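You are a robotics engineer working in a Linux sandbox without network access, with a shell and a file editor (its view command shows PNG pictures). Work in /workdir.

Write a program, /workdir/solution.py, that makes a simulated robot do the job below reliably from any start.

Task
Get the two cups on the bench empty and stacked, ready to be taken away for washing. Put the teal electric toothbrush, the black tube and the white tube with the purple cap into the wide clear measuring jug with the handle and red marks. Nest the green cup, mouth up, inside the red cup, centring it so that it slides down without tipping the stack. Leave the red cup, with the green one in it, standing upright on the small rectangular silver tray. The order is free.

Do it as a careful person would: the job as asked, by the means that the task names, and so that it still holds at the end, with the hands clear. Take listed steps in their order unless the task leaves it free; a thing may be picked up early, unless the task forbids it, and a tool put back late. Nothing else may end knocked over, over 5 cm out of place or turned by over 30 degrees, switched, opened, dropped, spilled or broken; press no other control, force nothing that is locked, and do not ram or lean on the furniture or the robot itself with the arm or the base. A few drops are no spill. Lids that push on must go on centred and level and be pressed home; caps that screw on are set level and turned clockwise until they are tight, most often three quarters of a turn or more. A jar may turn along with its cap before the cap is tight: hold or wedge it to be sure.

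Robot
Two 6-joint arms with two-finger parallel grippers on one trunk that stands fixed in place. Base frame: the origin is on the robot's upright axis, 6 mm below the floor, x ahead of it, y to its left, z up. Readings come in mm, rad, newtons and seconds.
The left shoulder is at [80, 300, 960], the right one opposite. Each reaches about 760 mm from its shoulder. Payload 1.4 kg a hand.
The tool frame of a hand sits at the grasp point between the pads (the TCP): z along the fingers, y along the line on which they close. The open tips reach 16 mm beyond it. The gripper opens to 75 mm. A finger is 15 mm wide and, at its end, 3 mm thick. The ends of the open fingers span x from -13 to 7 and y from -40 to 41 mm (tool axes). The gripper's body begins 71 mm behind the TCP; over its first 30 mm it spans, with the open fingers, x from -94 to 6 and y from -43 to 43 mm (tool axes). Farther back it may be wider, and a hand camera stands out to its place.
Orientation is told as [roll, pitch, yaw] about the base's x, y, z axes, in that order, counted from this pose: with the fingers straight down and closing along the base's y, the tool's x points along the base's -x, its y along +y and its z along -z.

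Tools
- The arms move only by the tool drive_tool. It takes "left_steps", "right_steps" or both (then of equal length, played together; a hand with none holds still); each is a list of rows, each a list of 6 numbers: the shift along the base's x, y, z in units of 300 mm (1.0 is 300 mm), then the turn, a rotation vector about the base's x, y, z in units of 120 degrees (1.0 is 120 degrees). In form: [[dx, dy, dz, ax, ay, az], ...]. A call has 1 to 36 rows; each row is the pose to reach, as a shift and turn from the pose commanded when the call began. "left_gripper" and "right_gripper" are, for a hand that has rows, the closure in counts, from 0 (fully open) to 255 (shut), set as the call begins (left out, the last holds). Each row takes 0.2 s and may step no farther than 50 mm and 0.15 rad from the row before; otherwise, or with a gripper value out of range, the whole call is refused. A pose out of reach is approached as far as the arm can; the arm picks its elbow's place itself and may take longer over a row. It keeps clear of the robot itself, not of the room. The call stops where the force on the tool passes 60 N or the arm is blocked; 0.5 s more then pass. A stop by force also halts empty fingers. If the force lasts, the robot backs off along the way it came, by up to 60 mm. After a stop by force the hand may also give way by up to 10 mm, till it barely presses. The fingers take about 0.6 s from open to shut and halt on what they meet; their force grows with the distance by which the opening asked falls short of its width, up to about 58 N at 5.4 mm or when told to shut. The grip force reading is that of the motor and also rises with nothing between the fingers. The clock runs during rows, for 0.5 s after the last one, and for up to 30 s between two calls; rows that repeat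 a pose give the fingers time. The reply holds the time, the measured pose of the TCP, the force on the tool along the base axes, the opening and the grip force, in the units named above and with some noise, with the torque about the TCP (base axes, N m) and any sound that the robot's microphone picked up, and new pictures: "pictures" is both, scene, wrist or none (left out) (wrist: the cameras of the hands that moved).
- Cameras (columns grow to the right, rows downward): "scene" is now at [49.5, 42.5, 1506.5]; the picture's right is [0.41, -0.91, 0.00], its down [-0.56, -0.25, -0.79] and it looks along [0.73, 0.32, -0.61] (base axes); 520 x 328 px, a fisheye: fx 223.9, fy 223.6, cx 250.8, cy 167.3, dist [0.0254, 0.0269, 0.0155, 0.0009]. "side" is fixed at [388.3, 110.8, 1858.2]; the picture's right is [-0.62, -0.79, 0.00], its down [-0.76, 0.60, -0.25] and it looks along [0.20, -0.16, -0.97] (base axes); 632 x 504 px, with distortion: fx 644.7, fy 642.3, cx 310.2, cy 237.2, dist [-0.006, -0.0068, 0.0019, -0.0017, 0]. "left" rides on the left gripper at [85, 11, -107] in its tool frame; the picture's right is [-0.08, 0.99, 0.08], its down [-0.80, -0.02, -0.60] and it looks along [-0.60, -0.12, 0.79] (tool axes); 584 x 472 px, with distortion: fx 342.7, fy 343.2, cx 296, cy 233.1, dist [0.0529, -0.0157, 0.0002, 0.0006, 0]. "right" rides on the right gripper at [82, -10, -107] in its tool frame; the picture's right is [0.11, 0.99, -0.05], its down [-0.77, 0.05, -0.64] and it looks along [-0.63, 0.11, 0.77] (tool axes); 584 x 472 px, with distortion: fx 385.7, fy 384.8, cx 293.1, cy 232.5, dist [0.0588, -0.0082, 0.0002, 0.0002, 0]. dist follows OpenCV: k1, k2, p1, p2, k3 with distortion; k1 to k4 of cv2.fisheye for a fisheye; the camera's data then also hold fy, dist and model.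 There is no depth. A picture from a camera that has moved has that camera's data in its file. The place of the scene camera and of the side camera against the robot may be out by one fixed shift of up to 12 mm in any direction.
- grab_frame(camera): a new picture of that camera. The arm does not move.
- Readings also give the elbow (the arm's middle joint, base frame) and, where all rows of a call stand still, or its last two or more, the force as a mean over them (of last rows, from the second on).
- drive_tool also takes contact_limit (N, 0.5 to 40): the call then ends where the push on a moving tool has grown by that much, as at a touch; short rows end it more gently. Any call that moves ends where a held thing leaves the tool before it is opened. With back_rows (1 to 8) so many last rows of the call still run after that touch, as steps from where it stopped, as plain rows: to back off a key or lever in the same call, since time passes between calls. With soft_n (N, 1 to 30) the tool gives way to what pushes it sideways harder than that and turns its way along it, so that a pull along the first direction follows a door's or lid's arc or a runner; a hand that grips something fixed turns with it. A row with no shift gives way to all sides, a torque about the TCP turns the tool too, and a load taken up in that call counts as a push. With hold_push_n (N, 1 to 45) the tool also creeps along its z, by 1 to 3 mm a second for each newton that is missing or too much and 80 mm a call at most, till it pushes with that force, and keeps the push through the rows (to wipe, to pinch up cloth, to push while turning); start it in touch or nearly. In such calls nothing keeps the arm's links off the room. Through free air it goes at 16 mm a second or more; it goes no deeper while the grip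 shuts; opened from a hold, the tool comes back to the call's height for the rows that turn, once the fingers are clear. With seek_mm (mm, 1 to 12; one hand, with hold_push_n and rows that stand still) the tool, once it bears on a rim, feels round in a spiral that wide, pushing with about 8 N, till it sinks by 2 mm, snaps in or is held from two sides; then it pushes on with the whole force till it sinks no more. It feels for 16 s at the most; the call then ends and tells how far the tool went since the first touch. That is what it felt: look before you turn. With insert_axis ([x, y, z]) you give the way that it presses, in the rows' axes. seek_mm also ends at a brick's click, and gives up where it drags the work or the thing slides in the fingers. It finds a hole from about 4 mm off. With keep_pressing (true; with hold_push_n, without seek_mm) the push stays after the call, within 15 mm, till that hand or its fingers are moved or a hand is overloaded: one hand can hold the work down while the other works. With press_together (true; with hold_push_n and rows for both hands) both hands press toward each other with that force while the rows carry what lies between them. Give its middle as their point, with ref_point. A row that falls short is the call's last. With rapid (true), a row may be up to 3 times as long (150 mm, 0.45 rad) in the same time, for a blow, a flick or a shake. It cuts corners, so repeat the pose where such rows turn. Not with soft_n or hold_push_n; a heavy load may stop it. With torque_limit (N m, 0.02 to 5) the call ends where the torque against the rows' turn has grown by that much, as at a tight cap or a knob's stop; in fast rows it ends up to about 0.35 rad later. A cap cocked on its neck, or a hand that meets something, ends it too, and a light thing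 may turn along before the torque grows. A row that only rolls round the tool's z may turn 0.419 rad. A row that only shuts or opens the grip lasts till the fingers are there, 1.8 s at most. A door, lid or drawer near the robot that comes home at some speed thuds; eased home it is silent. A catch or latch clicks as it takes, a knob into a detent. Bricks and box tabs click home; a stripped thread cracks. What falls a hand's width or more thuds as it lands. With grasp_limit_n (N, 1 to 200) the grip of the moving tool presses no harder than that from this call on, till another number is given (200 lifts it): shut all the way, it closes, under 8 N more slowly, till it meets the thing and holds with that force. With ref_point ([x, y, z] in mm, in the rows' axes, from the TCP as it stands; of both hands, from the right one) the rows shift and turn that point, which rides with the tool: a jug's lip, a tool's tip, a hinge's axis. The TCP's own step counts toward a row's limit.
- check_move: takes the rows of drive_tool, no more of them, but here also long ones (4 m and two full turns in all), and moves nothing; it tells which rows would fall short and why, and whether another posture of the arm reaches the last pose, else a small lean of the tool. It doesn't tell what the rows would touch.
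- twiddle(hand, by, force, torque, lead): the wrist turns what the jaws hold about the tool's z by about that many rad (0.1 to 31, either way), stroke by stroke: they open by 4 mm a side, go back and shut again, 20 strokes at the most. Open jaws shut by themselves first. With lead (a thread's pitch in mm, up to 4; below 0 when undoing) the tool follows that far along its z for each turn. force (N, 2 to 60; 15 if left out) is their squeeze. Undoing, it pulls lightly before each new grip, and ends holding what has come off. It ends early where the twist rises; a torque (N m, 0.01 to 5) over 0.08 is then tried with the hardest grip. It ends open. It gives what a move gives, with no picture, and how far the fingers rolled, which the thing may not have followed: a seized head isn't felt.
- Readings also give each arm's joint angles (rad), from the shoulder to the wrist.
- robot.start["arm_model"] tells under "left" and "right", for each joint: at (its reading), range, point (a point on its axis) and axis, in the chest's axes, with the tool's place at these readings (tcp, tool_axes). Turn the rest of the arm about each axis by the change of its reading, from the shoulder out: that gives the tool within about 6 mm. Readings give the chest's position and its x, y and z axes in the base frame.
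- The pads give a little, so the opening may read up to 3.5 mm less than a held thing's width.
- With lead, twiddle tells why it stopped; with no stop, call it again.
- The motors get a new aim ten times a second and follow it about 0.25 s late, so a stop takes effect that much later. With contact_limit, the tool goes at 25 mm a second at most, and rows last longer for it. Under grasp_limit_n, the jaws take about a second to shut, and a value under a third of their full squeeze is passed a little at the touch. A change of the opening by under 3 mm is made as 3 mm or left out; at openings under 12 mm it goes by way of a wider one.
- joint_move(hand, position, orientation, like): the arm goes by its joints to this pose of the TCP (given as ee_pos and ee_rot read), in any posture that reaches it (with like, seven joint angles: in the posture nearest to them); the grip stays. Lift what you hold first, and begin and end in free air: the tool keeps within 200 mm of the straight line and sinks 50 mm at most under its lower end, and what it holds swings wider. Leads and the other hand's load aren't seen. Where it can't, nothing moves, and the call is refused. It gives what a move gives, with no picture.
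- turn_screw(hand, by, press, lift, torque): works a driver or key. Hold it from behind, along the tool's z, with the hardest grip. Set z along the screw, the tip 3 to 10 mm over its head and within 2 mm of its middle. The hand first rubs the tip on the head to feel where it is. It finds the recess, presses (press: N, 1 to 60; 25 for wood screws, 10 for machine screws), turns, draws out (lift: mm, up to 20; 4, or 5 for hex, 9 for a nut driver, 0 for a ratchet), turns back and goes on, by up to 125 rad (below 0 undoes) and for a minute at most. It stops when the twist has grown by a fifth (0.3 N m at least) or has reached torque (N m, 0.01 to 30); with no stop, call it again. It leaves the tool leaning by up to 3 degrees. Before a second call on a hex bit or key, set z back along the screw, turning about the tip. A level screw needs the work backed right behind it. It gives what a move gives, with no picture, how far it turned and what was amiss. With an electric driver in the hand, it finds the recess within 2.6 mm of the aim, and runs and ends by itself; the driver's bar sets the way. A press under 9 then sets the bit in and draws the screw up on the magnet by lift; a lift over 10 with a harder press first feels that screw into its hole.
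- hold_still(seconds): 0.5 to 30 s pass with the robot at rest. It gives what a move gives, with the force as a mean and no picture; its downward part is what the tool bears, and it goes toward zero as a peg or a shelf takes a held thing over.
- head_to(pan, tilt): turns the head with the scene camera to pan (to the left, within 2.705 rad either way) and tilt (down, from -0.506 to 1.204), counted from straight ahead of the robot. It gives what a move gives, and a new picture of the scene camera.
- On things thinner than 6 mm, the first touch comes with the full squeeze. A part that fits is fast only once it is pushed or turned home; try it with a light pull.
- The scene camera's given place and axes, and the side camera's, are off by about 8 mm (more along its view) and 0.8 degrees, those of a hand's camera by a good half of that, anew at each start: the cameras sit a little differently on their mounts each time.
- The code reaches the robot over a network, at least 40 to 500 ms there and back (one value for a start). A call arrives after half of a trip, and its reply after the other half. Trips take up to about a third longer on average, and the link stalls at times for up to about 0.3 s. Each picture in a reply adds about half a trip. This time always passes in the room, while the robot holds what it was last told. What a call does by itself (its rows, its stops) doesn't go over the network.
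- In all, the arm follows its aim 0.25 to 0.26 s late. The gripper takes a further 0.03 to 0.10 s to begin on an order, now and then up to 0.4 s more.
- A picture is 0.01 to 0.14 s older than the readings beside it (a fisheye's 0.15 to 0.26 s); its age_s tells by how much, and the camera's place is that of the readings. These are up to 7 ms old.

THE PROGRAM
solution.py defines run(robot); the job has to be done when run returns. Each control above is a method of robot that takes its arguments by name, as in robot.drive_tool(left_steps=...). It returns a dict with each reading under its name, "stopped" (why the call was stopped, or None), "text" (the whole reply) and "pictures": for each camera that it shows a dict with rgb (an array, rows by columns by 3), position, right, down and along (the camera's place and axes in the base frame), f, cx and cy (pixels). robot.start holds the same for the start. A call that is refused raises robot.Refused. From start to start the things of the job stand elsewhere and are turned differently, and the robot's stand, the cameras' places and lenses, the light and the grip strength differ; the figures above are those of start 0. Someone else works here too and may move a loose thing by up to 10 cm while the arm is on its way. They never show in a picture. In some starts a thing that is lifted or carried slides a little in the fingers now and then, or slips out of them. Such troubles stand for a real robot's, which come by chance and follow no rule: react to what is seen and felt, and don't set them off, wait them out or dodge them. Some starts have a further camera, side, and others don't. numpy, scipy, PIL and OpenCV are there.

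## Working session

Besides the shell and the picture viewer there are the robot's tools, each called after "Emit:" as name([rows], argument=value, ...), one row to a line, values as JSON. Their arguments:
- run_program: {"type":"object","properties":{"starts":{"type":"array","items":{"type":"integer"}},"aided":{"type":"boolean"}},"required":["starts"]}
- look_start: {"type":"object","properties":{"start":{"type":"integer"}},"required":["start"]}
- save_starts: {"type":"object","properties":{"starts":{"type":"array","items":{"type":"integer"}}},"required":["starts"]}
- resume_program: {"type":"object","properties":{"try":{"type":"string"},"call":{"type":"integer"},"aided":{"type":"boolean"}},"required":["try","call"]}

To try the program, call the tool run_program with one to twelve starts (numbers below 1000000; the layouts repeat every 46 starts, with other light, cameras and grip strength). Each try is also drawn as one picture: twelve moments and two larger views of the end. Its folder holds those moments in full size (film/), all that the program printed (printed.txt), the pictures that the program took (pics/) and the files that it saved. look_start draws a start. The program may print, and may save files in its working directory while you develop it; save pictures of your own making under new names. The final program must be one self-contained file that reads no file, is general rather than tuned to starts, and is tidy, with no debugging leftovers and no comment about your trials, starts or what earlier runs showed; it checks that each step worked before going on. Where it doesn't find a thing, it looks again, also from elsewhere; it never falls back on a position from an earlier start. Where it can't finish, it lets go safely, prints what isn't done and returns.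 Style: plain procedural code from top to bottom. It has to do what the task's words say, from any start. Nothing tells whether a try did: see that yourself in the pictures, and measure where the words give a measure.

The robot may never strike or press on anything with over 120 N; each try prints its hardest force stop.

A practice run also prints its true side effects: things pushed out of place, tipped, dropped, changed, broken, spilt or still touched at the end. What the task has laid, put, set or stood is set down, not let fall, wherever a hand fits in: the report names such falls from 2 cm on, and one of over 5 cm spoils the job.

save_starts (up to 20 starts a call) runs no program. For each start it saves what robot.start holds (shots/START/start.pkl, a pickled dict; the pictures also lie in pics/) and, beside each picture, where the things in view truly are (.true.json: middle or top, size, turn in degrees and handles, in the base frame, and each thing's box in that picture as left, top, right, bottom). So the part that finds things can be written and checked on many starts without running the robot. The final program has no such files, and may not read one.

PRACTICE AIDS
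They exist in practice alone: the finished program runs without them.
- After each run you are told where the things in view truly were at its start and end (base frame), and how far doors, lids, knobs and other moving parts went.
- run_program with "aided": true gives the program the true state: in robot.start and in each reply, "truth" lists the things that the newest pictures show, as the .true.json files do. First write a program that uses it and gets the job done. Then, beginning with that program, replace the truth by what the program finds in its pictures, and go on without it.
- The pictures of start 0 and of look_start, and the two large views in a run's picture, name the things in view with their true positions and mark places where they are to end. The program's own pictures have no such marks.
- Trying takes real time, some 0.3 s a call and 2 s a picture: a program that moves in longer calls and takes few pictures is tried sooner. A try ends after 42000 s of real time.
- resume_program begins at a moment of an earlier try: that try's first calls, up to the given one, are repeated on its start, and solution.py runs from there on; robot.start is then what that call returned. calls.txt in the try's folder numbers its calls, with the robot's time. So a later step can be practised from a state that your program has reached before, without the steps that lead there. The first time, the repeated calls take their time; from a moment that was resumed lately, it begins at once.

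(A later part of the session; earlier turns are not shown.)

```bash
cd /workdir; cat parts/5_plan.py parts/6_move.py
```

```text
# ---------------------------------------------------------------- planning

def skin(corners, spacing):
    """Points all over a piece that has eight corners."""
    grid = corners.reshape(2, 2, 2, 3)
    for axis in range(3):
        low, high = np.moveaxis(grid, axis, 0)
        grid = np.linspace(low, high, 1 + max(round(norm(high - low).max() / spacing), 1), axis=axis)
    outside = np.ones(grid.shape[:3], bool)
    outside[1:-1, 1:-1, 1:-1] = False
    return grid[outside]


def hand_balls(gap):
    """The hand as small balls: their centres in the tool frame, and their radii."""
    skins = [skin(piece, spacing) for piece, spacing in zip(hand_pieces(gap), [4, 4, 9, 9] + [16] * 6)]
    return np.concatenate(skins), np.repeat([0, 0, 2, 2] + [8] * 6, [len(points) for points in skins])


def arm_balls(hand, joints):
    """Centres of the large balls that cover an arm from the hand up."""
    points, tool = links_at(hand, joints), tool_at(hand, joints)
    on_hand = np.array([[-10, 0, -20], [-60, 0, -70], [60, 0, -110], [0, 0, -80], [-48, 0, -130]])
    links = [np.linspace(points[..., k + 1, :], points[..., k, :], count, False, axis=-2)
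             for k, count in ((2, 2), (1, 5), (0, 4))]
    return np.concatenate([apply(tool, on_hand)] + links, -2)


def clearance(points, radii, names):
    """The least gap between a set of balls and the bench or the named things; it may be one of many sets."""
    gaps = np.minimum(points[..., 2] - room["bench"], radii + FAR)
    for name in names:
        offsets = points - on_axis(poses[name], height(name) / 2)
        near = np.einsum("...i,...i", offsets, offsets) < (90 + FAR + radii) ** 2
        gaps[near] = np.minimum(gaps[near], gap_to(name, poses[name], points[near]))
    return (gaps - radii).min(-1)


def others(name):
    return [other for other in poses if other != name]


def arm_clearance(hand, joints, other_joints):
    """For each posture of an arm, its least gap with its load to the things and to the other arm's postures."""
    arm = arms[hand]
    points, radii = hand_balls(arm["gap"])
    if arm["held"]:
        load = np.concatenate([ring(arm["held"], z, 16) for z in np.linspace(0, height(arm["held"]), 12)])
        points, radii = np.r_[points, apply(np.linalg.inv(arm["hold"]), load)], np.r_[radii, np.zeros(len(load))]
    balls = arm_balls(hand, joints)
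    other_balls = arm_balls(OTHER[hand], other_joints).reshape(-1, 3)
    return np.min([clearance(apply(tool_at(hand, joints), points), radii, others(arm["held"])),
                   clearance(balls[:, 5:], ARM_RADIUS, others(arm["held"])),
                   KDTree(other_balls).query(balls)[0].min(1) - 2 * ARM_RADIUS - 15,
                   norm(balls[..., :2]).min(1) - ARM_RADIUS - TRUNK_RADIUS], 0)


def joint_line(start, end, step):
    return np.linspace(start, end, 2 + int(norm((end - start) * JOINT_LEVER) / step))


def route(hand, goal):
    """Postures through which the arm gets to the goal with room to spare, or None."""
    start = arms[hand]["joints"]
    line = forward(hand, np.linspace(start, goal, 5))
    inward = unit(([60, 300 * HANDS[hand], 0] - line[:, :3, 3]) * [1, 1, 0])
    detours = inverse(hand, np.array([shift(up * UP + back * inward) @ line
                                      for up in (0, 40, 90, 150, 220) for back in (0, 50, 110, 190)]))
    nodes = np.r_[[start, goal], detours[joint_room(detours) > 0.04]]
    costs = 60 + norm((nodes[:, None] - nodes) * JOINT_LEVER)
    least = min(arm_clearance(hand, start[None], arms[OTHER[hand]]["joints"])[0] - 2, 0)
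    checked = set()
    while len(checked) < 1500:
        totals, following = dijkstra(costs, indices=1, return_predecessors=True)
        if totals[0] > 1e5:
            break
        path = [0]
        while path[-1] != 1:
            path.append(following[path[-1]])
        legs = set(zip(path, path[1:])) - checked
        if not legs:
            return nodes[path[1:]]
        for i, j in legs:
            gaps = arm_clearance(hand, joint_line(nodes[i], nodes[j], 15)[1:], arms[OTHER[hand]]["joints"])
            blocked = gaps.min() < (least if i == 0 else 0)
            costs[i, j] = costs[j, i] = costs[i, j] + 400 * (ramp(gaps, 35, 0) ** 3).sum() + 1e5 * blocked
            checked |= {(i, j), (j, i)}
    return None


def viewpoints(hand, name, pose, other_joints, eyes):
    """Postures, one after another, from which an arm sees a thing at this pose well, and not as these eyes do."""
    points = on_axis(pose, np.array([0.15, 0.5, 1]) * height(name))
    point = points[1]
    heading, pitch, roll, reach = np.array(list(itertools.product(
        range(-120, 121, 10), range(35, 80, 10), range(0, 360, 30), (290, 340, 400, 470, 550, 640, 740)))).T
    cameras = shift(point) @ pointing(heading, pitch, roll) @ shift(-reach[:, None] * UP) @ turn("x", -PAST_FINGERS)
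    joints = joints_for(hand, cameras @ np.linalg.inv(arms[hand]["mount"]))
    balls = arm_balls(hand, joints)[:, :7]
    usable = (joint_room(joints) > 0.08) & (balls[..., 2].min(1) > room["bench"] + 170)
    usable &= (np.abs(balls[..., 1]).max(1) < 520) & (balls[..., 0].min(1) > 180) & (reach > 2 * height(name) - 50)
    joints, places = joints[usable], cameras[usable, :3, 3]
    sight = np.linspace(points[:, None], places, 20, axis=2)
    past_arm = KDTree(arm_balls(OTHER[hand], other_joints[-1])[1:]).query(sight)[0].min(2) - ARM_RADIUS
    past_things = clearance(sight[:, :, 1:], 0, set(poses) - {name, container_at(name, pose), *CLEAR})
    costs = 100 * ramp(arm_clearance(hand, joints, other_joints), 45, 0)
    costs += 1.5 * (ramp(past_things, 20, 0) + ramp(past_arm, 20, -10)).mean(0)

    def knowledge(eye):
        ray = unit(eye - point)
        return (np.eye(3) - ray[..., None] * ray[..., None, :]) / (300 ** 2 + norm(eye - point)[..., None, None] ** 2)

    known = sum((knowledge(eye) for eye in eyes), np.eye(3) / 2000 ** 2)
    for _ in range(min(len(joints), 6)):
        doubt = np.trace(np.linalg.inv(known + knowledge(places)), axis1=1, axis2=2)
        best = np.argmin(costs + np.log(doubt) + 0.05 * norm(joints - arms[hand]["joints"]))
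        yield joints[best]
        known += knowledge(places[best])
        costs += ramp(norm(unit(places - point) - unit(places[best] - point)), 0.6, 0.1)


def holds(name):
    """Ways to hold a thing: the tool's pose in its frame, the width between the fingers, and a cost."""
    found = []
    for pitch in range(30, 76 if name in CUPS else 101, 5):
        sine, cosine = np.sin(np.radians(pitch)), np.cos(np.radians(pitch))
        if name in CUPS:
            # The inner finger spans a chord of the rim; the outer one meets the wall at the chord's middle.
            radius = half_axes(name, height(name))[0]
            taper = (radius - SECTIONS[name][1][1]) / height(name)
            depth = min(PINCH_DEPTH[name], 40 * cosine / sine)
            chord = 10 * cosine + depth * sine / cosine
            width = WALL + chord ** 2 / (8 * radius)
            ahead, z = chord / 2 - 16 * sine - 6 * cosine, height(name) - depth + 4 * sine + 16 * cosine
            found += [(shift([ahead, side * (radius - width / 2), z]) @ turn("x", -side * taper) @ pointing(0, pitch),
                       width, (max(pitch - 50, 0) / 12) ** 2) for side in (1, -1)]
        else:
            for z, cost in GRIP_HEIGHTS[name].items():
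                length, width = half_axes(name, z)
                if name == BRUSH and (BRUSH_HEAD - z) * (sine - cosine) < 22:
                    cost += 5  # the fingers would touch its head
                at_tips = half_axes(name, z - 16 * max(cosine, 0) - 4 * sine)[1]
                found.append((shift(z * UP) @ pointing(0, pitch), 2 * at_tips, cost))
                if length > width:
                    found.append((shift(z * UP) @ pointing(90, pitch), 2 * length, cost))
    return found


def spins(name):
    """Turns about its axis that leave a thing (nearly) alike, each with a cost."""
    if name in TUBES:
        angles = np.array([0, -8, 8, -16, 16, -26, 26])
        return turn("z", np.radians(np.r_[angles, angles + 180])), np.tile(angles / 10, 2) ** 2
    return turn("z", np.radians(np.arange(0, 360, 8))), np.zeros(45)


def opening(width, spare):
    return min(width + spare, FULL_GAP)


def container_at(name, pose):
    """The cup, jug or tray in which the lower end of a thing with this pose is, or None."""
    low = on_axis(pose, [0 if pose[2, 2] > 0 else height(name)])
    for other in CONTAINERS[CONTAINERS.index(name) + 1 if name in CONTAINERS else 0:]:
        if other in poses:
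            x, y, z = apply(np.linalg.inv(poses[other]), low)[0]
            length, width = half_axes(other, height(other))
            within = max(abs(x) / length, abs(y) / width) if other == TRAY else np.hypot(x, y) / width
            if within < 1 and -15 < z < height(other):
                return other
    return None


def lifted(hand, name, pose):
    """A thing's pose, or each of several like ones, raised clear of what it stands in or on."""
    first = pose.reshape(-1, 4, 4)[0]
    container = container_at(name, first)
    rim = poses[container][2, 3] + height(container) if container else room["bench"] + 15
    place = shift(pose[..., :3, 3])
    raised = shift(pose[..., :3, 3] * [1, 1, 0] + (rim + 20 + height(name) * max(-first[2, 2], 0)) * UP)
    if name == WHITE and container == JUG:
        # The hand must be steep to reach into the jug, but flatter to reach above it: so the tube goes in aslant.
        outward = turn("z", np.arctan2(first[1, 3] - 300 * HANDS[hand], first[0, 3]))
        raised = raised @ outward @ turn("y", -0.3) @ outward.T
    return raised @ np.linalg.inv(place) @ pose


def tightness(gaps):
    return np.where(gaps > 0.5, 12 / np.maximum(gaps, 0.5), np.inf)


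def own_tightness(name, hold, width):
    """How narrowly the open hand passes the thing itself on its way to this hold, or to each of several."""
    points, radii = hand_balls(opening(width, GRASP_SPARE))
    ways = np.array([hold @ shift(-back * UP) for back in (0, 20, 60)])
    return tightness((gap_to(name, np.eye(4), apply(ways, points)) - radii).min((0, -1)))


def access_costs(name, hand, hold, gap, places, thinning):
    """How awkward it is to hold a thing at each of these poses, with the ways back and up; infinite if it can't be."""
    tools = places @ hold
    ways = np.array([tools, tools @ STANDOFF, lifted(hand, name, places) @ hold])
    spare = joint_room(joints_for(hand, ways)).min(0)
    usable = spare > 0.015
    costs = np.where(usable, 0.15 / np.maximum(spare, 0.015) + 10 * ramp(spare, 0.08, 0), np.inf)
    points, radii = (values[::thinning] for values in hand_balls(gap))
    ways = np.array([tools, (2 * tools + ways[1]) / 3, ways[1], (2 * tools + ways[2]) / 3])
    costs[usable] += tightness(clearance(apply(ways[:, usable], points), radii, others(name)).min(0))
    return costs


def best_access(name, hand, hold, gap, places, costs):
    """The least cost of holding a thing at any of these poses, with that pose's own cost, and its number."""
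    bounds = costs + access_costs(name, hand, hold, gap, places, 11)
    best = (np.inf, 0)
    for some in np.array_split(np.argsort(bounds), 1 + len(bounds) // 12):
        if bounds[some[0]] < best[0] - 0.3:
            best = min(best, *zip(costs[some] + access_costs(name, hand, hold, gap, places[some], 1), some))
    return best


def spots_in_jug(name):
    """Spots on the jug's floor for a thing, each with the least gap there once all that is to come is in too."""
    to_come = [name] + [other for other in CONTENTS if other != name and not is_done(other)]
    angles = np.radians(np.arange(0, 360, 12))
    spots = np.concatenate([shift(poses[JUG][:3, 3]) @ turn("z", angles) @ shift([0, reach, FLOOR[JUG]])
                            for reach in (16, 20, 24)])
    feet = spots[:, :3, 3]
    free = clearance(feet[:, None] + np.arange(30, 220, 8)[:, None] * UP, 0, set(poses) - set(to_come))
    choices = list(zip(np.ix_(*[range(len(feet))] * len(to_come)), [SECTIONS[other][1][1] for other in to_come]))
    gaps = [free[spot] - radius for spot, radius in choices]
    gaps += [norm(feet[a] - feet[b]) - r - s for (a, r), (b, s) in itertools.combinations(choices, 2)]
    return spots, np.min(np.broadcast_arrays(*gaps), 0).reshape(len(feet), -1).max(1)


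def goals(name):
    """Poses at which a thing may be let go so that it ends where it belongs, each with a cost."""
    if name == RED:
        along = np.arange(-24, 25, 8)
        spots, costs = poses[TRAY] @ shift(box(along, [0], [FLOOR[TRAY]])), (along / 22) ** 2
    elif name == GREEN:
        spots, costs = poses[RED] @ shift([FLOOR[RED] * UP]), np.zeros(1)
    else:
        spots, gaps = spots_in_jug(name)
        roomy = gaps > gaps.max() - 4
        spots, costs = spots[roomy], gaps.max() - gaps[roomy]
    falls = np.array(FALLS.get(name, [0]))[:, None, None]
    turns, turn_costs = spins(name)
    targets = shift(falls[..., None] * UP) @ spots[:, None] @ turns
    return targets.reshape(-1, 4, 4), ((falls / 9) ** 3 + costs[:, None] + 0.2 * turn_costs).ravel()


def is_done(name):
    seat = SEATS[name]
    if name not in poses or container_at(name, poses[name]) != seat:
        return False
    return name in CONTENTS or tilt(poses[name]) < 6 and poses[name][2, 3] < poses[seat][2, 3] + 25


def best_pick(name, hand, hold, width):
    """The cost of taking a thing with this hold, and the spin about its axis at which that goes best."""
    turns, costs = spins(name)
    costs = costs + own_tightness(name, turns @ hold if name in TUBES else hold, width)
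    cost, best = best_access(name, hand, hold, opening(width, GRASP_SPARE), poses[name] @ turns, costs)
    return cost, turns[best]


def best_place(name, hand, hold, width, targets, costs):
    """The cost of setting down a thing so held, and the target at which that goes best."""
    cost, best = best_access(name, hand, hold, opening(width, RELEASE_SPARE), targets, costs)
    return cost, targets[best]


def free_spots(name):
    """Spots on the bench, amid the things but well away from each, that are near to both arms."""
    feet = np.concatenate([apply(pose, ring(other, 0, 8)) for other, pose in poses.items() if other != HANDLE])
    spots = box(np.arange(*SEARCH_AREA[:2], 25), np.arange(*SEARCH_AREA[2:], 25), [room["bench"]])
    rims = spots[:, None] + ring(name, 0, 8)
    usable = (Delaunay(feet[:, :2]).find_simplex(rims[..., :2]) >= 0).all(1)
    for other in others(name):
        column = spots[:, None] + np.arange(5, 200, 15)[:, None] * UP
        usable &= gap_to(other, poses[other], column).min(1) > half_axes(name, 0)[0] + 25
    spots = spots[usable]
    return spots[np.argsort(np.hypot(spots[:, 0] - 60, np.abs(spots[:, 1]) + 300))[:24]]


def stops_at(name, spots):
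    """Poses in which a thing may be stood at these spots, each with a cost."""
    turns, costs = spins(name)
    return (spots[:, None] @ turns).reshape(-1, 4, 4), np.tile(costs, len(spots))


def plan_move(name):
    """The best way to bring a thing to its place, or else to a stop from which it can be brought there."""
    targets = goals(name)
    options = [(hand, hold, width) for hand in HANDS for hold, width, _ in holds(name)]
    hold_costs = np.array([cost for _ in HANDS for _, _, cost in holds(name)])
    picks = np.array([best_pick(name, *option)[0] for option in options])
    places = np.array([best_place(name, *option, *targets)[0] for option in options])
    totals, stop = hold_costs + picks + places, None
    spots = free_spots(name)
    if len(spots) and totals.min() > picks.min() + places.min() + STOP_COST:
        turns, turn_costs = spins(name)
        stops = (shift(spots[:, None]) @ standing(name, 0)[::2]).reshape(-1, 4, 4)
        spun = stops[:, None] @ turns[turn_costs == 0]
        there = np.array([access_costs(name, hand, hold, opening(width, GRASP_SPARE), spun, 11).min(1)
                          for hand, hold, width in options]) + hold_costs[:, None]
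        onward = places + [own_tightness(name, hold, width) for _, hold, width in options]
        detours = picks[:, None] + there + STOP_COST + (there + onward[:, None]).min(0)
        if detours.min() < totals.min():
            totals, stop = detours.min(1), stops_at(name, stops[[detours.min(0).argmin()]])
    hand, hold, width = options[totals.argmin()]
    return {"cost": totals.min(), "hand": hand, "hold": best_pick(name, hand, hold, width)[1] @ hold, "width": width,
            "stop": stop}


# ---------------------------------------------------------------- moving

def read(reply):
    for hand, arm in arms.items():
        told = shift(reply[f"{hand}_ee_pos"])
        told[:3, :3] = Rotation.from_euler("xyz", reply[f"{hand}_ee_rot"]).as_matrix() * [-1, 1, -1]
        arm["joints"], arm["gap"] = inverse(hand, told), reply[f"{hand}_finger_gap"]
        if arm["held"]:
            poses[arm["held"]] = tool_now(hand) @ np.linalg.inv(arm["hold"])


def unload(hand):
    """Note that a hand's thing has left it, and now rests on what was below it."""
    name = arms[hand]["held"]
    arms[hand].update(held=None, lead=LEAD)
    poses[name][2, 3] = room["bench"]
    seat = container_at(name, poses[name])
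    if seat:
        poses[name][2, 3] = poses[seat][2, 3] + FLOOR[seat]


def drive(robot, hand, path, **options):
    """Send an arm through these joint readings, one to a row, and check that it got through with its load."""
    arm = arms[hand]
    for first in range(0, len(path), 36):
        rows, began = [], arm["aim"]
        for joints in path[first:first + 36]:
            for state in ("way", "push"):
                arm[state] = np.clip(arm[state] + (joints - arm["goal"]) / 0.003, -1, 1)
            lead = ((1 - arm["push"]) * arm["lead"][0] + (1 + arm["push"]) * arm["lead"][1]) / 2
            arm["goal"], arm["aim"] = joints, forward(hand, joints + lead)
            step = step_between(began, arm["aim"])
            rows.append(np.r_[step[3:] / 300, np.degrees(step[:3]) / 120].tolist())
        try:
            reply = robot.drive_tool(**{f"{hand}_steps": rows}, **options)
        except robot.Refused as refusal:
            arm.update(goal=arm["joints"], aim=began)
            raise Trouble(f"the {hand} arm: {refusal}") from refusal
        read(reply)
        stopped = reply["stopped"] or ("out of reach" if "out of reach" in reply["text"] else "")
        if stopped:
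            arm.update(goal=arm["joints"], aim=forward(hand, arm["joints"]))
        for holder in HANDS:
            name = arms[holder]["held"]
            if name and (arms[holder]["gap"] < EMPTY_GAP or "left the tool" in stopped):
                unload(holder)
                unsure.add(name)
                raise Trouble(f"the {name} slipped out of the fingers")
        if stopped:
            raise Trouble(f"the {hand} arm: {stopped}")


def eased(start, end, speed):
    """Shares of the way between two postures, one to a row, with a soft start and end; speed is in mm a row."""
    count = 3 + int(1.6 * norm((end - start) * JOINT_LEVER) / speed)
    return (1 - np.cos(np.linspace(0, np.pi, count)[1:, None])) / 2


def swing(robot, hand, postures):
    """Go by the joints through these postures."""
    corners = [arms[hand]["goal"], *postures]
    speed = 24 if arms[hand]["held"] else 27
    path = [start + (end - start) * eased(start, end, speed) for start, end in zip(corners, corners[1:])]
    drive(robot, hand, [*np.concatenate(path), corners[-1], corners[-1]])


def travel(robot, hand, goal):
    """Go to a posture round whatever is in the way."""
    postures = route(hand, goal)
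    if postures is None:
        raise Trouble(f"the {hand} arm finds no free way")
    swing(robot, hand, postures)


def settle(robot, hand, tolerance=1.2):
    """Correct the command until the soft joints have got to their goal. Tells whether they are free to get there."""
    arm = arms[hand]
    point, lead = np.linalg.inv(arm["hold"]) if arm["held"] else np.eye(4), arm["lead"]
    for tries in range(7):
        off = distance(forward(hand, arm["goal"]) @ point, forward(hand, arm["joints"]) @ point)
        if off < tolerance + 0.2 * tries or off > 20 or tries == 6:
            break
        miss = np.clip(arm["goal"] - arm["joints"], -0.01, 0.01)
        arm["lead"] = arm["lead"] + 0.6 * miss * [ramp(-arm["push"], -2, 1), ramp(arm["push"], -2, 1)]
        arm["push"] = np.where(np.abs(miss) * JOINT_LEVER > 0.7, np.sign(miss), arm["push"] / 2)
        drive(robot, hand, [arm["goal"]] * 3)
    if off > 7:
        arm["lead"] = lead
    return off <= 7


def straight_path(hand, tool, speed=14):
    start = tool_at(hand, arms[hand]["goal"])
    shares = eased(arms[hand]["goal"], joints_for(hand, tool), speed)
    return joints_for(hand, np.array([nudged(start, step) for step in shares * step_between(start, tool)]))


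def glide(robot, hand, tool, speed=14):
    """Take the tool to this pose along a straight line."""
    path = straight_path(hand, tool, speed)
    if joint_room(path).min() < -0.02:
        raise Trouble(f"the {hand} arm can't reach")
    drive(robot, hand, [*path, path[-1], path[-1]])


def set_fingers(robot, hand, gap, force=200):
    if abs(gap - arms[hand]["gap"]) > 2:
        counts = round(255 * (1 - gap / FULL_GAP))
        drive(robot, hand, [arms[hand]["goal"]] * 7, grasp_limit_n=force, **{f"{hand}_gripper": counts})


def draw_back(robot, hand):
    """Take an empty hand out of the tight place where it worked, and open it wide."""
    arm = arms[hand]
    tool = tool_now(hand)
    paths = [straight_path(hand, shift(up * UP) @ tool @ shift(-back * UP))
             for back, up in ((60, 0), (55, 20), (40, 40), (20, 55), (0, 60), (30, 0))]
    paths = [path for path in paths if joint_room(path[2:]).min() > -0.02]
    if paths:
        gaps = [arm_clearance(hand, path, arms[OTHER[hand]]["joints"]) for path in paths]
        drive(robot, hand, paths[np.argmin([np.exp(-gap / 5).mean() for gap in gaps])])
    points, radii = hand_balls(FULL_GAP)
    if clearance(apply(tool_now(hand), points), radii, poses) < 6:
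        travel(robot, hand, posture(hand, HOME))
    set_fingers(robot, hand, FULL_GAP)
```

```bash
cd /workdir; cat parts/7_act.py dev/wrap.py
```

```text
# ---------------------------------------------------------------- keeping track of the things

def snap(robot, hand):
    return make_view(hand, robot.grab_frame(camera=hand)["pictures"][hand])


def look(robot, hands=HANDS):
    return [situate(develop(snap(robot, hand))) for hand in hands]


def upright(name, pose):
    """The upright pose with the same middle."""
    foot = on_axis(pose, height(name) / 2) - height(name) / 2 * UP
    return shift(foot) @ turn("z", np.arctan2(pose[1, 0], pose[0, 0]))


def fit_resting(name, starts, views, slide):
    """Fit a thing that is not held. It is taken to stand upright unless leaning fits clearly better."""
    if name == GREEN and RED not in unsure and is_nested(views):
        return poses[RED] @ shift(FLOOR[RED] * UP), 1.0
    pose, score = best_fit(name, starts, views, resting_freedom(name, slide, 0 if name in CLEAR else slide))
    if score and name not in CLEAR and tilt(pose) < 15:
        plumb, plumb_score = best_fit(name, [upright(name, pose), upright(name, starts[0])], views,
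                                      resting_freedom(name, slide))
        if plumb_score > 0.85 * score:
            return plumb, plumb_score
    return pose, score


def locate(name, views, area):
    """Seek a thing all over an area: standing or, unless it is plainly found so, leaning or lying."""
    z = room["bench"] + (5 if name in (BRUSH, BLACK) else 0)
    starts = search(name, views, standing(name, z), area) + ([poses[name]] if name in poses else [])
    pose, score = fit_resting(name, starts, views, 6)
    for attitudes in [leaning(z + 8)] * (name in CONTENTS) + [lying(name)] * (name not in CLEAR):
        if score < SURE[name] + 0.15:
            starts = [start @ turn("z", spin) for start in search(name, views, attitudes, area, 3)
                      for spin in ((0, 1, 2) if name in TUBES else (0,))]
            pose, score = max((pose, score), fit_resting(name, starts, views, 8), key=lambda result: result[1])
    if score > SURE[name]:
        if name in poses and distance(pose, poses[name]) > 10:
            unsure.update(other for other in loose() if other in poses and container_at(other, poses[other]) == name)
        poses[name] = pose
        unsure.discard(name)
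        if name == JUG:
            poses[HANDLE] = find_handle(views)


def survey(robot):
    """Calibrate the arms from a round of pictures by each, and find the bench and the things in them."""
    views = []
    for hand, arm in arms.items():
        own = []
        for named in SURVEY:
            swing(robot, hand, [posture(hand, named)])
            own.append(snap(robot, hand))
        swing(robot, hand, [posture(hand, HOME)])
        arm["gains"] = white_balance(own)
        views += [develop(view) for view in own]
        arm["camera_offset"] = find_camera_offset(own)
        arm["mount"] = camera_mount(own[0])
    if calibrate(views) < LEAST_MEETING:
        raise Trouble("the arms can't be calibrated")
    views = [situate(view) for view in views]
    starts = [start for z in BENCH_HEIGHTS for start in search(RED, views[::2], standing(RED, z), SEARCH_AREA, 1)]
    pose, score = best_fit(RED, starts, views, resting_freedom(RED, 10, rise=10))
    if score < SURE[RED]:
        raise Trouble(f"the {RED} can't be found")
    room["bench"] = pose[2, 3]
    for name in THINGS:
        locate(name, views, SEARCH_AREA)


def watch(robot, hand, name, pose, coming=(), eyes=()):
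    """Bring one arm to view after view of a thing at this pose, out of the way of the other arm's coming postures."""
    corners = [arms[OTHER[hand]]["joints"], *coming]
    other_joints = np.concatenate([np.linspace(a, b, 6) for a, b in zip(corners, corners[1:] + corners[-1:])])
    routes = (route(hand, joints) for joints in viewpoints(hand, name, pose, other_joints, eyes))
    for postures in itertools.islice((postures for postures in routes if postures is not None), 2):
        swing(robot, hand, postures)
        yield look(robot, [hand])[0]


def look_round(robot, name):
    """Views of the place where a thing was last seen, from several sides, by the hands that are free."""
    views = []
    for hand in HANDS:
        if not arms[hand]["held"] and name in poses:
            views += watch(robot, hand, name, poses[name], eyes=[view["pose"][:3, 3] for view in views])
    return views


def look_everywhere(robot):
    """Views of the whole bench by the hands that are free, from higher up each time."""
    views = []
    for hand, named in itertools.product(HANDS, SURVEY):
        joints = posture(hand, np.add(named, np.array([-8, 0, 12, 0, -2, 0]) * min(troubles.total() + 1, 5)))
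        postures = None if arms[hand]["held"] or joint_room(joints) < 0.03 else route(hand, joints)
        if postures is not None:
            swing(robot, hand, postures)
            views += look(robot, [hand])
    return views


def find_again(robot, name):
    """Look for a thing round where it was, and then everywhere."""
    views = []
    if name in poses:
        views = look(robot) + look_round(robot, name)
        check_things(views)
        area = np.repeat(poses[name][:2, 3], 2) + [-160, 160, -160, 160]
        for other in THINGS:
            if other in unsure:
                locate(other, views, area)
    if name in unsure:
        locate(name, views + look_everywhere(robot), SEARCH_AREA)
    if name in unsure:
        troubles[name] += 2
        raise Trouble(f"the {name} can't be found")


def shown_length(name, views):
    """How much of a thing's outline these views show."""
    found = [measure_outline(name, poses[name], view, cover(view, name), 0) for view in views]
    return sum(one[4] for one in found if one)


def loose():
    """The things that are neither held nor given up."""
    return [name for name in THINGS if troubles[name] < PATIENCE and all(arm["held"] != name for arm in arms.values())]


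def check_things(views, wanted=()):
    """Mark the things that are not where they were. The wanted ones must show, and their poses are refitted."""
    for name in loose():
        if name not in unsure and (name in wanted or shown_length(name, views) > 300):
            pose, score = fit_resting(name, [poses[name]], views, 2.5)
            if score < SURE[name] * (1 if name in wanted else 0.85):
                unsure.add(name)
            elif name in wanted:
                if name == JUG:
                    poses[HANDLE] = pose @ np.linalg.inv(poses[JUG]) @ poses[HANDLE]
                poses[name] = pose


def confirm(views, wanted=()):
    check_things(views, wanted)
    missing = [name for name in loose() if name in unsure]
    if missing:
        raise Trouble("not seen where expected: " + ", ".join(missing))


# ---------------------------------------------------------------- the job

def arrive(robot, hand, tools, name, pose):
    """Bring a hand to the first of these tool poses, and take pictures of a thing at this pose with both hands."""
    postures = joints_for(hand, np.array(tools))
    eye = (tools[0] @ arms[hand]["mount"])[:3, 3]
    watched = watch(robot, OTHER[hand], name, pose, [*postures, postures[0]], [eye])
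    before = next(watched, None)
    if before is None:
        raise Trouble(f"the {OTHER[hand]} arm finds no place to watch from")
    confirm([before])
    travel(robot, hand, postures[0])
    return look(robot) + list(watched)


def pick_up(robot, name, plan):
    """Take hold of a thing and lift it clear."""
    hand, hold, width = plan["hand"], plan["hold"], plan["width"]
    arm = arms[hand]
    planned = poses[name] @ hold
    set_fingers(robot, hand, opening(width, GRASP_SPARE))
    tools = [planned @ STANDOFF, planned, lifted(hand, name, poses[name]) @ hold]
    confirm(arrive(robot, hand, tools, name, poses[name]), [name])
    glide(robot, hand, poses[name] @ hold @ shift(-28 * UP))
    settle(robot, hand, 2)
    confirm(look(robot), [name])
    glide(robot, hand, poses[name] @ hold, 10)
    if not settle(robot, hand):
        unsure.add(name)
        raise Trouble(f"the {hand} hand can't get at the {name}")
    set_fingers(robot, hand, 0, GRIP_FORCE[name])
    if not max(width - 25, EMPTY_GAP) < arm["gap"] < width + 15:
        unsure.add(name)
        set_fingers(robot, hand, opening(max(width, arm["gap"]), RELEASE_SPARE))
        raise Trouble(f"the fingers missed the {name}")
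    arm.update(held=name, hold=np.linalg.inv(poses[name]) @ tool_now(hand), stop=plan["stop"], lead=LEAD + LOAD_LEAD,
               taken=tool_now(hand), raised=lifted(hand, name, poses[name]) @ hold)
    glide(robot, hand, arm["raised"])
    settle(robot, hand, 5)
    check_hold(hand, look(robot), 0.05)


def check_hold(hand, views, margin):
    """Refit how the held thing sits in the hand, if that betters the score by the margin. Tells whether it does."""
    arm = arms[hand]
    name, tool = arm["held"], tool_now(hand)
    old_score = fit(name, poses[name], views, np.zeros((1, 6)))[1]
    slips = [(0, 0)] if old_score > SURE[name] + 0.2 else itertools.product((0, -0.12, 0.12, -0.25, 0.25), (0, 10))
    starts = [shift(-sunk * UP) @ tool @ turn("y", angle) @ np.linalg.inv(arm["hold"]) for angle, sunk in slips]
    pose, score = best_fit(name, starts, views, held_freedom(poses[name], tool))
    if score < max(SURE[name], old_score + margin):
        return False
    poses[name], arm["hold"] = pose, np.linalg.inv(pose) @ tool
    return True


def let_go(robot, hand):
    unload(hand)
    set_fingers(robot, hand, opening(arms[hand]["gap"], RELEASE_SPARE))
    draw_back(robot, hand)


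def put_back(robot, hand):
    """Return the held thing to where it was taken from."""
    arm = arms[hand]
    travel(robot, hand, joints_for(hand, arm["raised"]))
    settle(robot, hand)
    glide(robot, hand, arm["taken"], 8)
    unsure.add(arm["held"])
    let_go(robot, hand)


def choose_target(robot, hand):
    """Where to let go of the held thing: at its planned stop or its place, or else at any free spot."""
    arm = arms[hand]
    name = arm["held"]
    for targets in (arm["stop"], goals(name), stops_at(name, shift(free_spots(name)))):
        if targets and len(targets[0]):
            cost, target = best_place(name, hand, arm["hold"], arm["gap"], *targets)
            if np.isfinite(cost):
                return target
    put_back(robot, hand)
    raise Trouble(f"the {name} can't be set down as it is held")


def lower(robot, hand, target):
    """Line the held thing up over its target, and lower it there in stages, checking that it goes in."""
    arm = arms[hand]
    name = arm["held"]
    hover, seat = lifted(hand, name, target), container_at(name, target)
    travel(robot, hand, joints_for(hand, hover @ arm["hold"]))
    for pose, tolerance in ((shift(-8 * UP) @ hover, 1.2), (nudged(hover, step_between(hover, target) * 0.4), 2),
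                            (shift(6 * UP) @ target, 2)):
        for _ in range(2):
            glide(robot, hand, pose @ arm["hold"])
            free = settle(robot, hand, tolerance)
            views = look(robot)
            slid = check_hold(hand, views, 0.1)
            check_things(views)
            if not free or distance(poses[name], pose) > 15 or seat in unsure:
                glide(robot, hand, lifted(hand, name, poses[name]) @ arm["hold"] if container_at(name, poses[name])
                      else hover @ arm["hold"])
                raise Trouble(f"the {name} doesn't go in")
            if not slid:
                break
    glide(robot, hand, shift((0 if name in FALLS and seat else -2) * UP) @ target @ arm["hold"], 5)


def put_down(robot, hand):
    """Carry the held thing over its place, look at both anew, set it down and check that it stays."""
    arm = arms[hand]
    name = arm["held"]
    planned = choose_target(robot, hand)
    seat, hover = container_at(name, planned), lifted(hand, name, planned)
    views = arrive(robot, hand, [hover @ arm["hold"], planned @ arm["hold"]], name, shift(-50 * UP) @ hover)
    check_hold(hand, views, -0.02)
    confirm(views, [seat] + [other for other in CONTENTS if seat == JUG and is_done(other)])
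    target = choose_target(robot, hand)
    if distance(planned, target) < 60:
        lower(robot, hand, target)
        let_go(robot, hand)
        confirm(look(robot), [name, RED] if seat == RED else [name])


def attempt(name, step, *arguments):
    """Try a step, and count a failure against the named thing."""
    try:
        step(*arguments)
    except Trouble as trouble:
        troubles[name] += 1
        print("Trouble:", trouble)


def can_be_done(name):
    """Whether a thing and its seat are still in play; the cups have to be empty, and the red one in place first."""
    if name in CUPS and any(other in poses and container_at(other, poses[other]) == name for other in SEATS):
        return False
    return max(troubles[name], troubles[SEATS[name]]) < PATIENCE and (name != GREEN or is_done(RED))


def next_step(robot):
    """Do the next step of the job. Tells whether there was one."""
    for hand, arm in arms.items():
        if not arm["held"] and arm["gap"] < FULL_GAP - 3:
            attempt(hand, draw_back, robot, hand)
    for name in loose():
        if name in unsure:
            attempt(name, find_again, robot, name)
            return True
    for hand, arm in arms.items():
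        if arm["held"]:
            attempt(arm["held"], put_down if can_be_done(arm["held"]) else put_back, robot, hand)
            return troubles[arm["held"]] < 2 * PATIENCE
    for name in SEATS:
        if can_be_done(name) and not is_done(name):
            plan = plan_move(name)
            if np.isfinite(plan["cost"]):
                troubles[name] += 0.5  # so that nothing is carried to and fro for ever
                attempt(name, pick_up, robot, name, plan)
                return True
    return False


def inspect(robot):
    """Look at the jug and the cups from several sides, and mark what isn't where it should be."""
    for group in ((JUG, *CONTENTS), (RED, GREEN, TRAY)):
        check_things(look_round(robot, group[0]), group)


def begin(robot):
    """Lift both hands well above the bench, and survey it."""
    for named, hand in itertools.product((RAISED, HOME), HANDS):
        swing(robot, hand, [posture(hand, named)])
    survey(robot)


def run(robot):
    for record in (poses, troubles, room):
        record.clear()
    unsure.update(THINGS)
    for hand in HANDS:
        arms[hand] = {"way": np.zeros(6), "push": np.zeros(6), "lead": LEAD, "held": None}
        set_errors(hand, np.zeros(len(ERROR_SPREAD)))
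    read(robot.start)
    for hand, arm in arms.items():
        arm.update(goal=arm["joints"], aim=forward(hand, arm["joints"]))

    while "bench" not in room and troubles["bench"] < 3:
        attempt("bench", begin, robot)
    if "bench" in room:
        while next_step(robot):
            while next_step(robot):
                pass
            attempt("bench", inspect, robot)
        for hand in HANDS:
            attempt(hand, travel, robot, hand, posture(hand, HOME))

    undone = [f"the {name} in the {seat}" for name, seat in SEATS.items() if name in unsure or not is_done(name)]
    print("Not done: " + ", ".join(undone) if undone else "Done.")


# ================================================================ development wrapper
import pickle, time, traceback
np.set_printoptions(precision=1, suppress=True, linewidth=200)
_TN={'electric toothbrush':BRUSH,'face wash tube':BLACK,'hair gel tube':WHITE,'rinse mug':GREEN,'red cup':RED,'measuring jug':JUG,'jewellery tray':TRAY}
_T={};_LOG=[]
def _keep(name,kw,r):
    _LOG.append((name,kw,{**r,'pictures':{c:{**p,'rgb':cv2.imencode('.png',np.asarray(p['rgb']))[1]} for c,p in (r.get('pictures') or {}).items()}}))
    for t in r.get('truth') or []:
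        if t['name'] in _TN: _T[_TN[t['name']]]=t
class _Robot:
    def __init__(s,r): s.r=r;s.start=r.start;s.Refused=r.Refused;_keep('start',{},r.start)
    def __getattr__(s,n):
        def call(**kw):
            r=getattr(s.r,n)(**kw);_keep(n,kw,r)
            if r.get('stopped') or 'reach' in r['text']: print(len(_LOG)-1,'STOP',r.get('stopped'),[l for l in r['text'].split('\n') if 'reach' in l or 'force' in l])
            return r
        return call
def _err(n,p):
    c=(p@[0,0,height(n)/2,1])[:3];s=f'{n[:5]} {c} tilt {tilt(p):.1f}'
    if n in _T:
        t=_T[n];d=c-t['centre']
        if n==JUG: d[:2]+=14*np.array([np.cos(np.radians(t['yaw'])),np.sin(np.radians(t['yaw']))])
        s+=f" err {d-room.get('_g',0)} ttilt {t['tilt']}"
        if n in TUBES: s+=f" dyaw {(np.degrees(np.arctan2(p[1,0],p[0,0]))-t['yaw']+90)%180-90:.0f}"
    return s
def _desc(T):
    z=T[:3,2];return f"{T[:3,3]} h{np.degrees(np.arctan2(z[1],z[0])):.0f} p{np.degrees(np.arccos(-z[2])):.0f}"
_depth=[0]
def _trace(fn,after):
    f=globals()[fn]
    def g(*a,**k):
        _depth[0]+=fn in('best_fit','fit_resting')
        try: r=f(*a,**k)
        finally: _depth[0]-=fn in('best_fit','fit_resting')
        s=after(r,*a)
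        if s: print(f'{len(_LOG)-1} [{time.process_time():.0f}] {fn}',s)
        return r
    globals()[fn]=g
def _gauge(r,*a):
    if RED in _T and RED in poses and GREEN in poses: room['_g']=np.mean([on_axis(poses[n],height(n)/2)-_T[n]['centre'] for n in CUPS],0)
    return f"bench {room['bench']:.1f} gauge {room.get('_g')}"
_trace('calibrate',lambda r,v:str(r))
_trace('survey',_gauge)
for _f in('best_fit','fit_resting'): _trace(_f,lambda r,n,s,v,*a:not _depth[0] and r[0] is not None and f'{_err(n,r[0])} score {r[1]:.2f} moved {distance(r[0],s[0]):.1f} views {len(v)}')
_trace('plan_move',lambda r,n:f"======== {n} {r['hand']} cost {r['cost']:.1f} width {r['width']:.0f} {_desc(poses[n]@r['hold'])} stop {r['stop'] and r['stop'][0][0][:2,3]}")
_trace('set_fingers',lambda r,rb,h,g,*a:g<74 and f"{h} {g:.0f} -> {arms[h]['gap']} F {_LOG[-1][2][h+'_grip_force']}")
def _miss(r,rb,h,*a):
    e=step_between(forward(h,arms[h]['goal']),forward(h,arms[h]['joints']))
    return norm(e[3:])>(6 if r is None else 2) and f"{h} miss {e[3:]} {np.degrees(e[:3])} lead {np.degrees(arms[h]['lead']-LEAD).mean(0)} F {_LOG[-1][2].get(h+'_ft_force')}"
for _f in('settle','glide','travel'): _trace(_f,_miss)
_trace('check_hold',lambda r,h,v,m:f"{r} gap {arms[h]['gap']} hold {_desc(arms[h]['hold'])}")
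_trace('is_nested',lambda r,v:r and 'yes')
def print(*a,_p=print): _p(*a,*([f'@{len(_LOG)-1}'] if a[0]=='Trouble:' else []))
_run=run
def run(robot):
    _T.clear();_LOG.clear();room.clear()
    import io,contextlib
    with contextlib.redirect_stdout(io.StringIO()) as out:
        try: _run(_Robot(robot))
        except Exception: print('CRASH',traceback.format_exc()[-700:].replace('\n',' | '))
    if '_REPLAY' not in globals():
        pickle.dump(_LOG,open('log.pkl','wb'));open('trace.txt','w').write(out.getvalue())
        print('\n'.join(l[:700] for l in out.getvalue().split('\n') if l and not l[0].isdigit()))
    else: print(out.getvalue())
```

```bash
cd /workdir; cat dev/tr.py dev/show.py dev/zoom.py; ls runs/016_start4; python3 dev/tr.py 016_start4 100 180 | cut -c1-200
```

```text
"""tr.py RUN lo hi [all]: compact trace"""
import sys,re
lo,hi=int(sys.argv[2]),int(sys.argv[3]);c=0;cur=''
for l in open(f'/workdir/runs/{sys.argv[1]}/trace.txt'):
    m=re.match(r'(\d+) \[',l)
    if m: c=int(m[1])
    if '========' in l: cur=l.split('======== ')[1][:5]
    if not lo<=c<=hi: continue
    if 'fit_resting' in l and len(sys.argv)<5 and cur not in l and float(re.search(r'score (\S+)',l)[1])>.3: continue
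    l=re.sub(r' +',' ',l).replace('[ ','[').replace(' ]',']').replace('fit_resting','R').replace('best_fit','H').replace('check_hold','  ').replace(' views ',' v').replace('score ','s').replace('moved ','m')
    print(re.sub(r'(\d\d)\.\d?(?=[] ])',r'\1',re.sub(r' \[\d+\]','',l,count=1)).rstrip()[:200])
"""show.py RUN call [call...]: overlays of the fits made at these calls"""
exec(open('/workdir/dev/off.py').read())
F=load_fits(sys.argv[1]);ims=[]
for c in map(int,sys.argv[2:]):
    fs=[f for f in F if f['call']==c];V=enter(fs[-1]);P={f['name']:f['pose'] for f in fs};poses.update(P)
    for v in V[:6]:
        im=turned_up(v,draw(v,P,1.1));b=np.zeros((643,643,3),np.uint8);b[:im.shape[0],:im.shape[1]]=im;cv2.putText(b,f"{v['call']} {v['hand']}",(5,20),0,.7,(0,255,255),2);ims.append(b)
cv2.imwrite('/tmp/a.png',mont(ims,3))
"""zoom.py NAME RUN:call ...: close-ups of a thing's fit (cyan) and truth (yellow)"""
exec(open('/workdir/dev/off.py').read())
name=[n for n in THINGS if n.startswith(sys.argv[1])][0];ims=[]
for a in sys.argv[2:]:
    run,c=a.split(':');f=[f for f in load_fits(run) if f['call']==int(c) and f['name']==name][-1];V=enter(f);poses[name]=f['pose']
    if len(V)>6: V=sorted(V,key=lambda v:-shown_length(name,[v])/distance(v['pose'],f['pose']))[:3]
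    for v in V:
        im=draw(v,{name:f['pose']},2,middle(name),height(name)*1.35);cv2.putText(im,f"{a} {v['call']} {v['hand']}",(5,20),0,.6,(0,255,255),2);ims.append(cv2.resize(im,(380,380),interpolation=cv2.INTER_AREA))
cv2.imwrite('/tmp/a.png',mont(ims,4))
calls.txt
film
film.png
log.pkl
pics
printed.txt
solution.py
trace.txt
105 R tooth [555 84 923] tilt 0.0 err [2.1 0.8 0.7] ttilt 0 s0.53 m2.2 v3
109 R tooth [556 84 924] tilt 0.0 err [3. 0.9 1.2] ttilt 0 s0.49 m1.0 v2
111 set_fingers right 0 -> 6.5 F 29.4
115 H tooth [556 83 1018] tilt 2.0 err [2.1 0.9 -0.5] ttilt 1 s0.48 m4.4 v2
115    False gap 6.5 hold [1.1 -0.9 164] h40 p85
122 H tooth [638 -108 1079] tilt 4.3 err [2. -0.7 0.9] ttilt 4 s0.54 m11 v3
122    True gap 6.4 hold [-0. -0.8 170] h40 p89
128 H tooth [643 -106 1078] tilt 1.2 err [3.7 -1.2 -2.2] ttilt 1 s0.51 m3.8 v2
128    False gap 6.4 hold [-0. -0.8 170] h40 p89
131 H tooth [643 -106 1023] tilt 1.3 err [2.6 -1.2 -1.] ttilt 1 s0.47 m3.5 v2
131    False gap 6.4 hold [-0. -0.8 170] h40 p89
134 H tooth [642 -106 931] tilt 0.5 err [1.6 -0.6 -3.] ttilt 1 s0.28 m4.5 v2
134    False gap 6.4 hold [-0. -0.8 170] h40 p89
136 set_fingers right 15 -> 15 F 0.1
140 R tooth [642 -106 922] tilt 0.0 err [2.4 -0.2 0.2] ttilt 0 s0.37 m4.9 v2
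140 plan_move ======== black tube right cost 11 width 55 [671 58 995] h32 p100 stop None
147 R black [671 57 914] tilt 0.0 err [0.3 -0.7 -1.1] ttilt 0 dyaw -1 s0.53 m2.2 v3
147 R tooth [641 -108 922] tilt 0.0 err [0.8 -2.3 0.4] ttilt 0 s0.21 m2.7 v3
151 R black [669 57 912] tilt 0.0 err [-1.6 -1.1 -2.7] ttilt 0 dyaw -6 s0.40 m2.6 v2
157 STOP stopped in row 4 (right hand): the held thing left the tool; the commanded pose is now the measured one ['left_ft_force: [0.8, 0.3, 1.2]', 'left_mean force: [1.03, -0.15, 1.49]', 'left_grip_f
Trouble: the right arm: stopped in row 4 (right hand): the held thing left the tool; the commanded pose is now the measured one @157
159 plan_move ======== black tube right cost 12 width 55 [669 57 992] h26 p100 stop None
161 R tooth [640 -107 922] tilt 0.0 err [0. -0.8 0.4] ttilt 0 s0.30 m2.5 v1
167 R black [679 63 916] tilt 0.0 err [1.7 0.3 1.1] ttilt 0 dyaw -2 s0.57 m12 v3
Trouble: the right arm can't reach @167
167 plan_move ======== black tube right cost 6.3 width 7 [679 63 996] h44 p95 stop None
168 set_fingers right 29 -> 29 F 0.1
176 R black [678 64 916] tilt 0.0 err [1.4 1.1 1.4] ttilt 0 dyaw -1 s0.62 m1.0 v3
176 R tooth [641 -107 922] tilt 0.0 err [0.6 -1.2 0.3] ttilt 0 s0.19 m2.0 v3
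Trouble: not seen where expected: toothbrush @176
```

```bash
cd /workdir; python3 dev/tr.py 016_start4 285 325 | cut -c1-200; sed -n 300,320p runs/016_start4/calls.txt | cut -c1-200
```

```text
285 H red c [663 212 874] tilt 0.7 err [-3.8 0.9 2.1] ttilt 0 s0.52 m0.6 v2
285    False gap 7.3 hold [25 25 90] h-36 p60
287 set_fingers left 16 -> 16 F 0.0
291 R red c [665 208 868] tilt 0.0 err [-4.3 -2.6 1.6] ttilt 0 s0.55 m3.5 v2
291 plan_move ======== green cup left cost 19 width 5 [545 114 901] h6 p55 stop None
292 set_fingers left 27 -> 27 F 0.1
296 travel left miss [0.7 -1.2 6.4] [0.1 0.3 -0.] lead [0. 0. 0. 0. 0. 0.] F [2.4, -1.1, 0.8]
300 R green [553 84 859] tilt 0.0 err [-0.3 0.5 1.4] ttilt 0 s0.42 m2.1 v3
306 R green [553 84 859] tilt 0.0 err [0.2 0.5 1.5] ttilt 0 s0.34 m0.5 v2
309 set_fingers left 0 -> 6.0 F 50.0
311 settle left miss [-2.5 0.5 1.8] [0.5 1.1 -0.3] lead [-0. -0.6 -0.1 -1.3 -0.1 -0.] F [3.9, -2.9, -2.6]
313 H green [548 82 894] tilt 1.4 err [-0. -1.4 3.2] ttilt 1 s0.45 m3.0 v2
313    False gap 6.0 hold [-10 29 86] h5 p55
316 STOP stopped in row 15 (left hand): the held thing left the tool; the commanded pose is now the measured one ['left_ft_force: [-0.6, 1.3, -0.4]', 'left_grip_force: 0.2', 'right_ft_force: [0.0, -0.
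Trouble: the green cup slipped out of the fingers @316
300 857.0 s grab_frame
301 860.3 s drive_tool
302 861.8 s drive_tool
303 863.3 s drive_tool
304 864.7 s drive_tool
305 865.1 s grab_frame
306 865.6 s grab_frame
307 869.5 s drive_tool
308 871.0 s drive_tool
309 874.2 s drive_tool
310 877.1 s drive_tool
311 878.5 s drive_tool
312 878.9 s grab_frame
313 879.5 s grab_frame
314 887.0 s drive_tool
315 887.4 s grab_frame
316 892.0 s drive_tool
317 894.3 s drive_tool
318 897.0 s drive_tool
319 897.4 s grab_frame
320 898.0 s grab_frame
```

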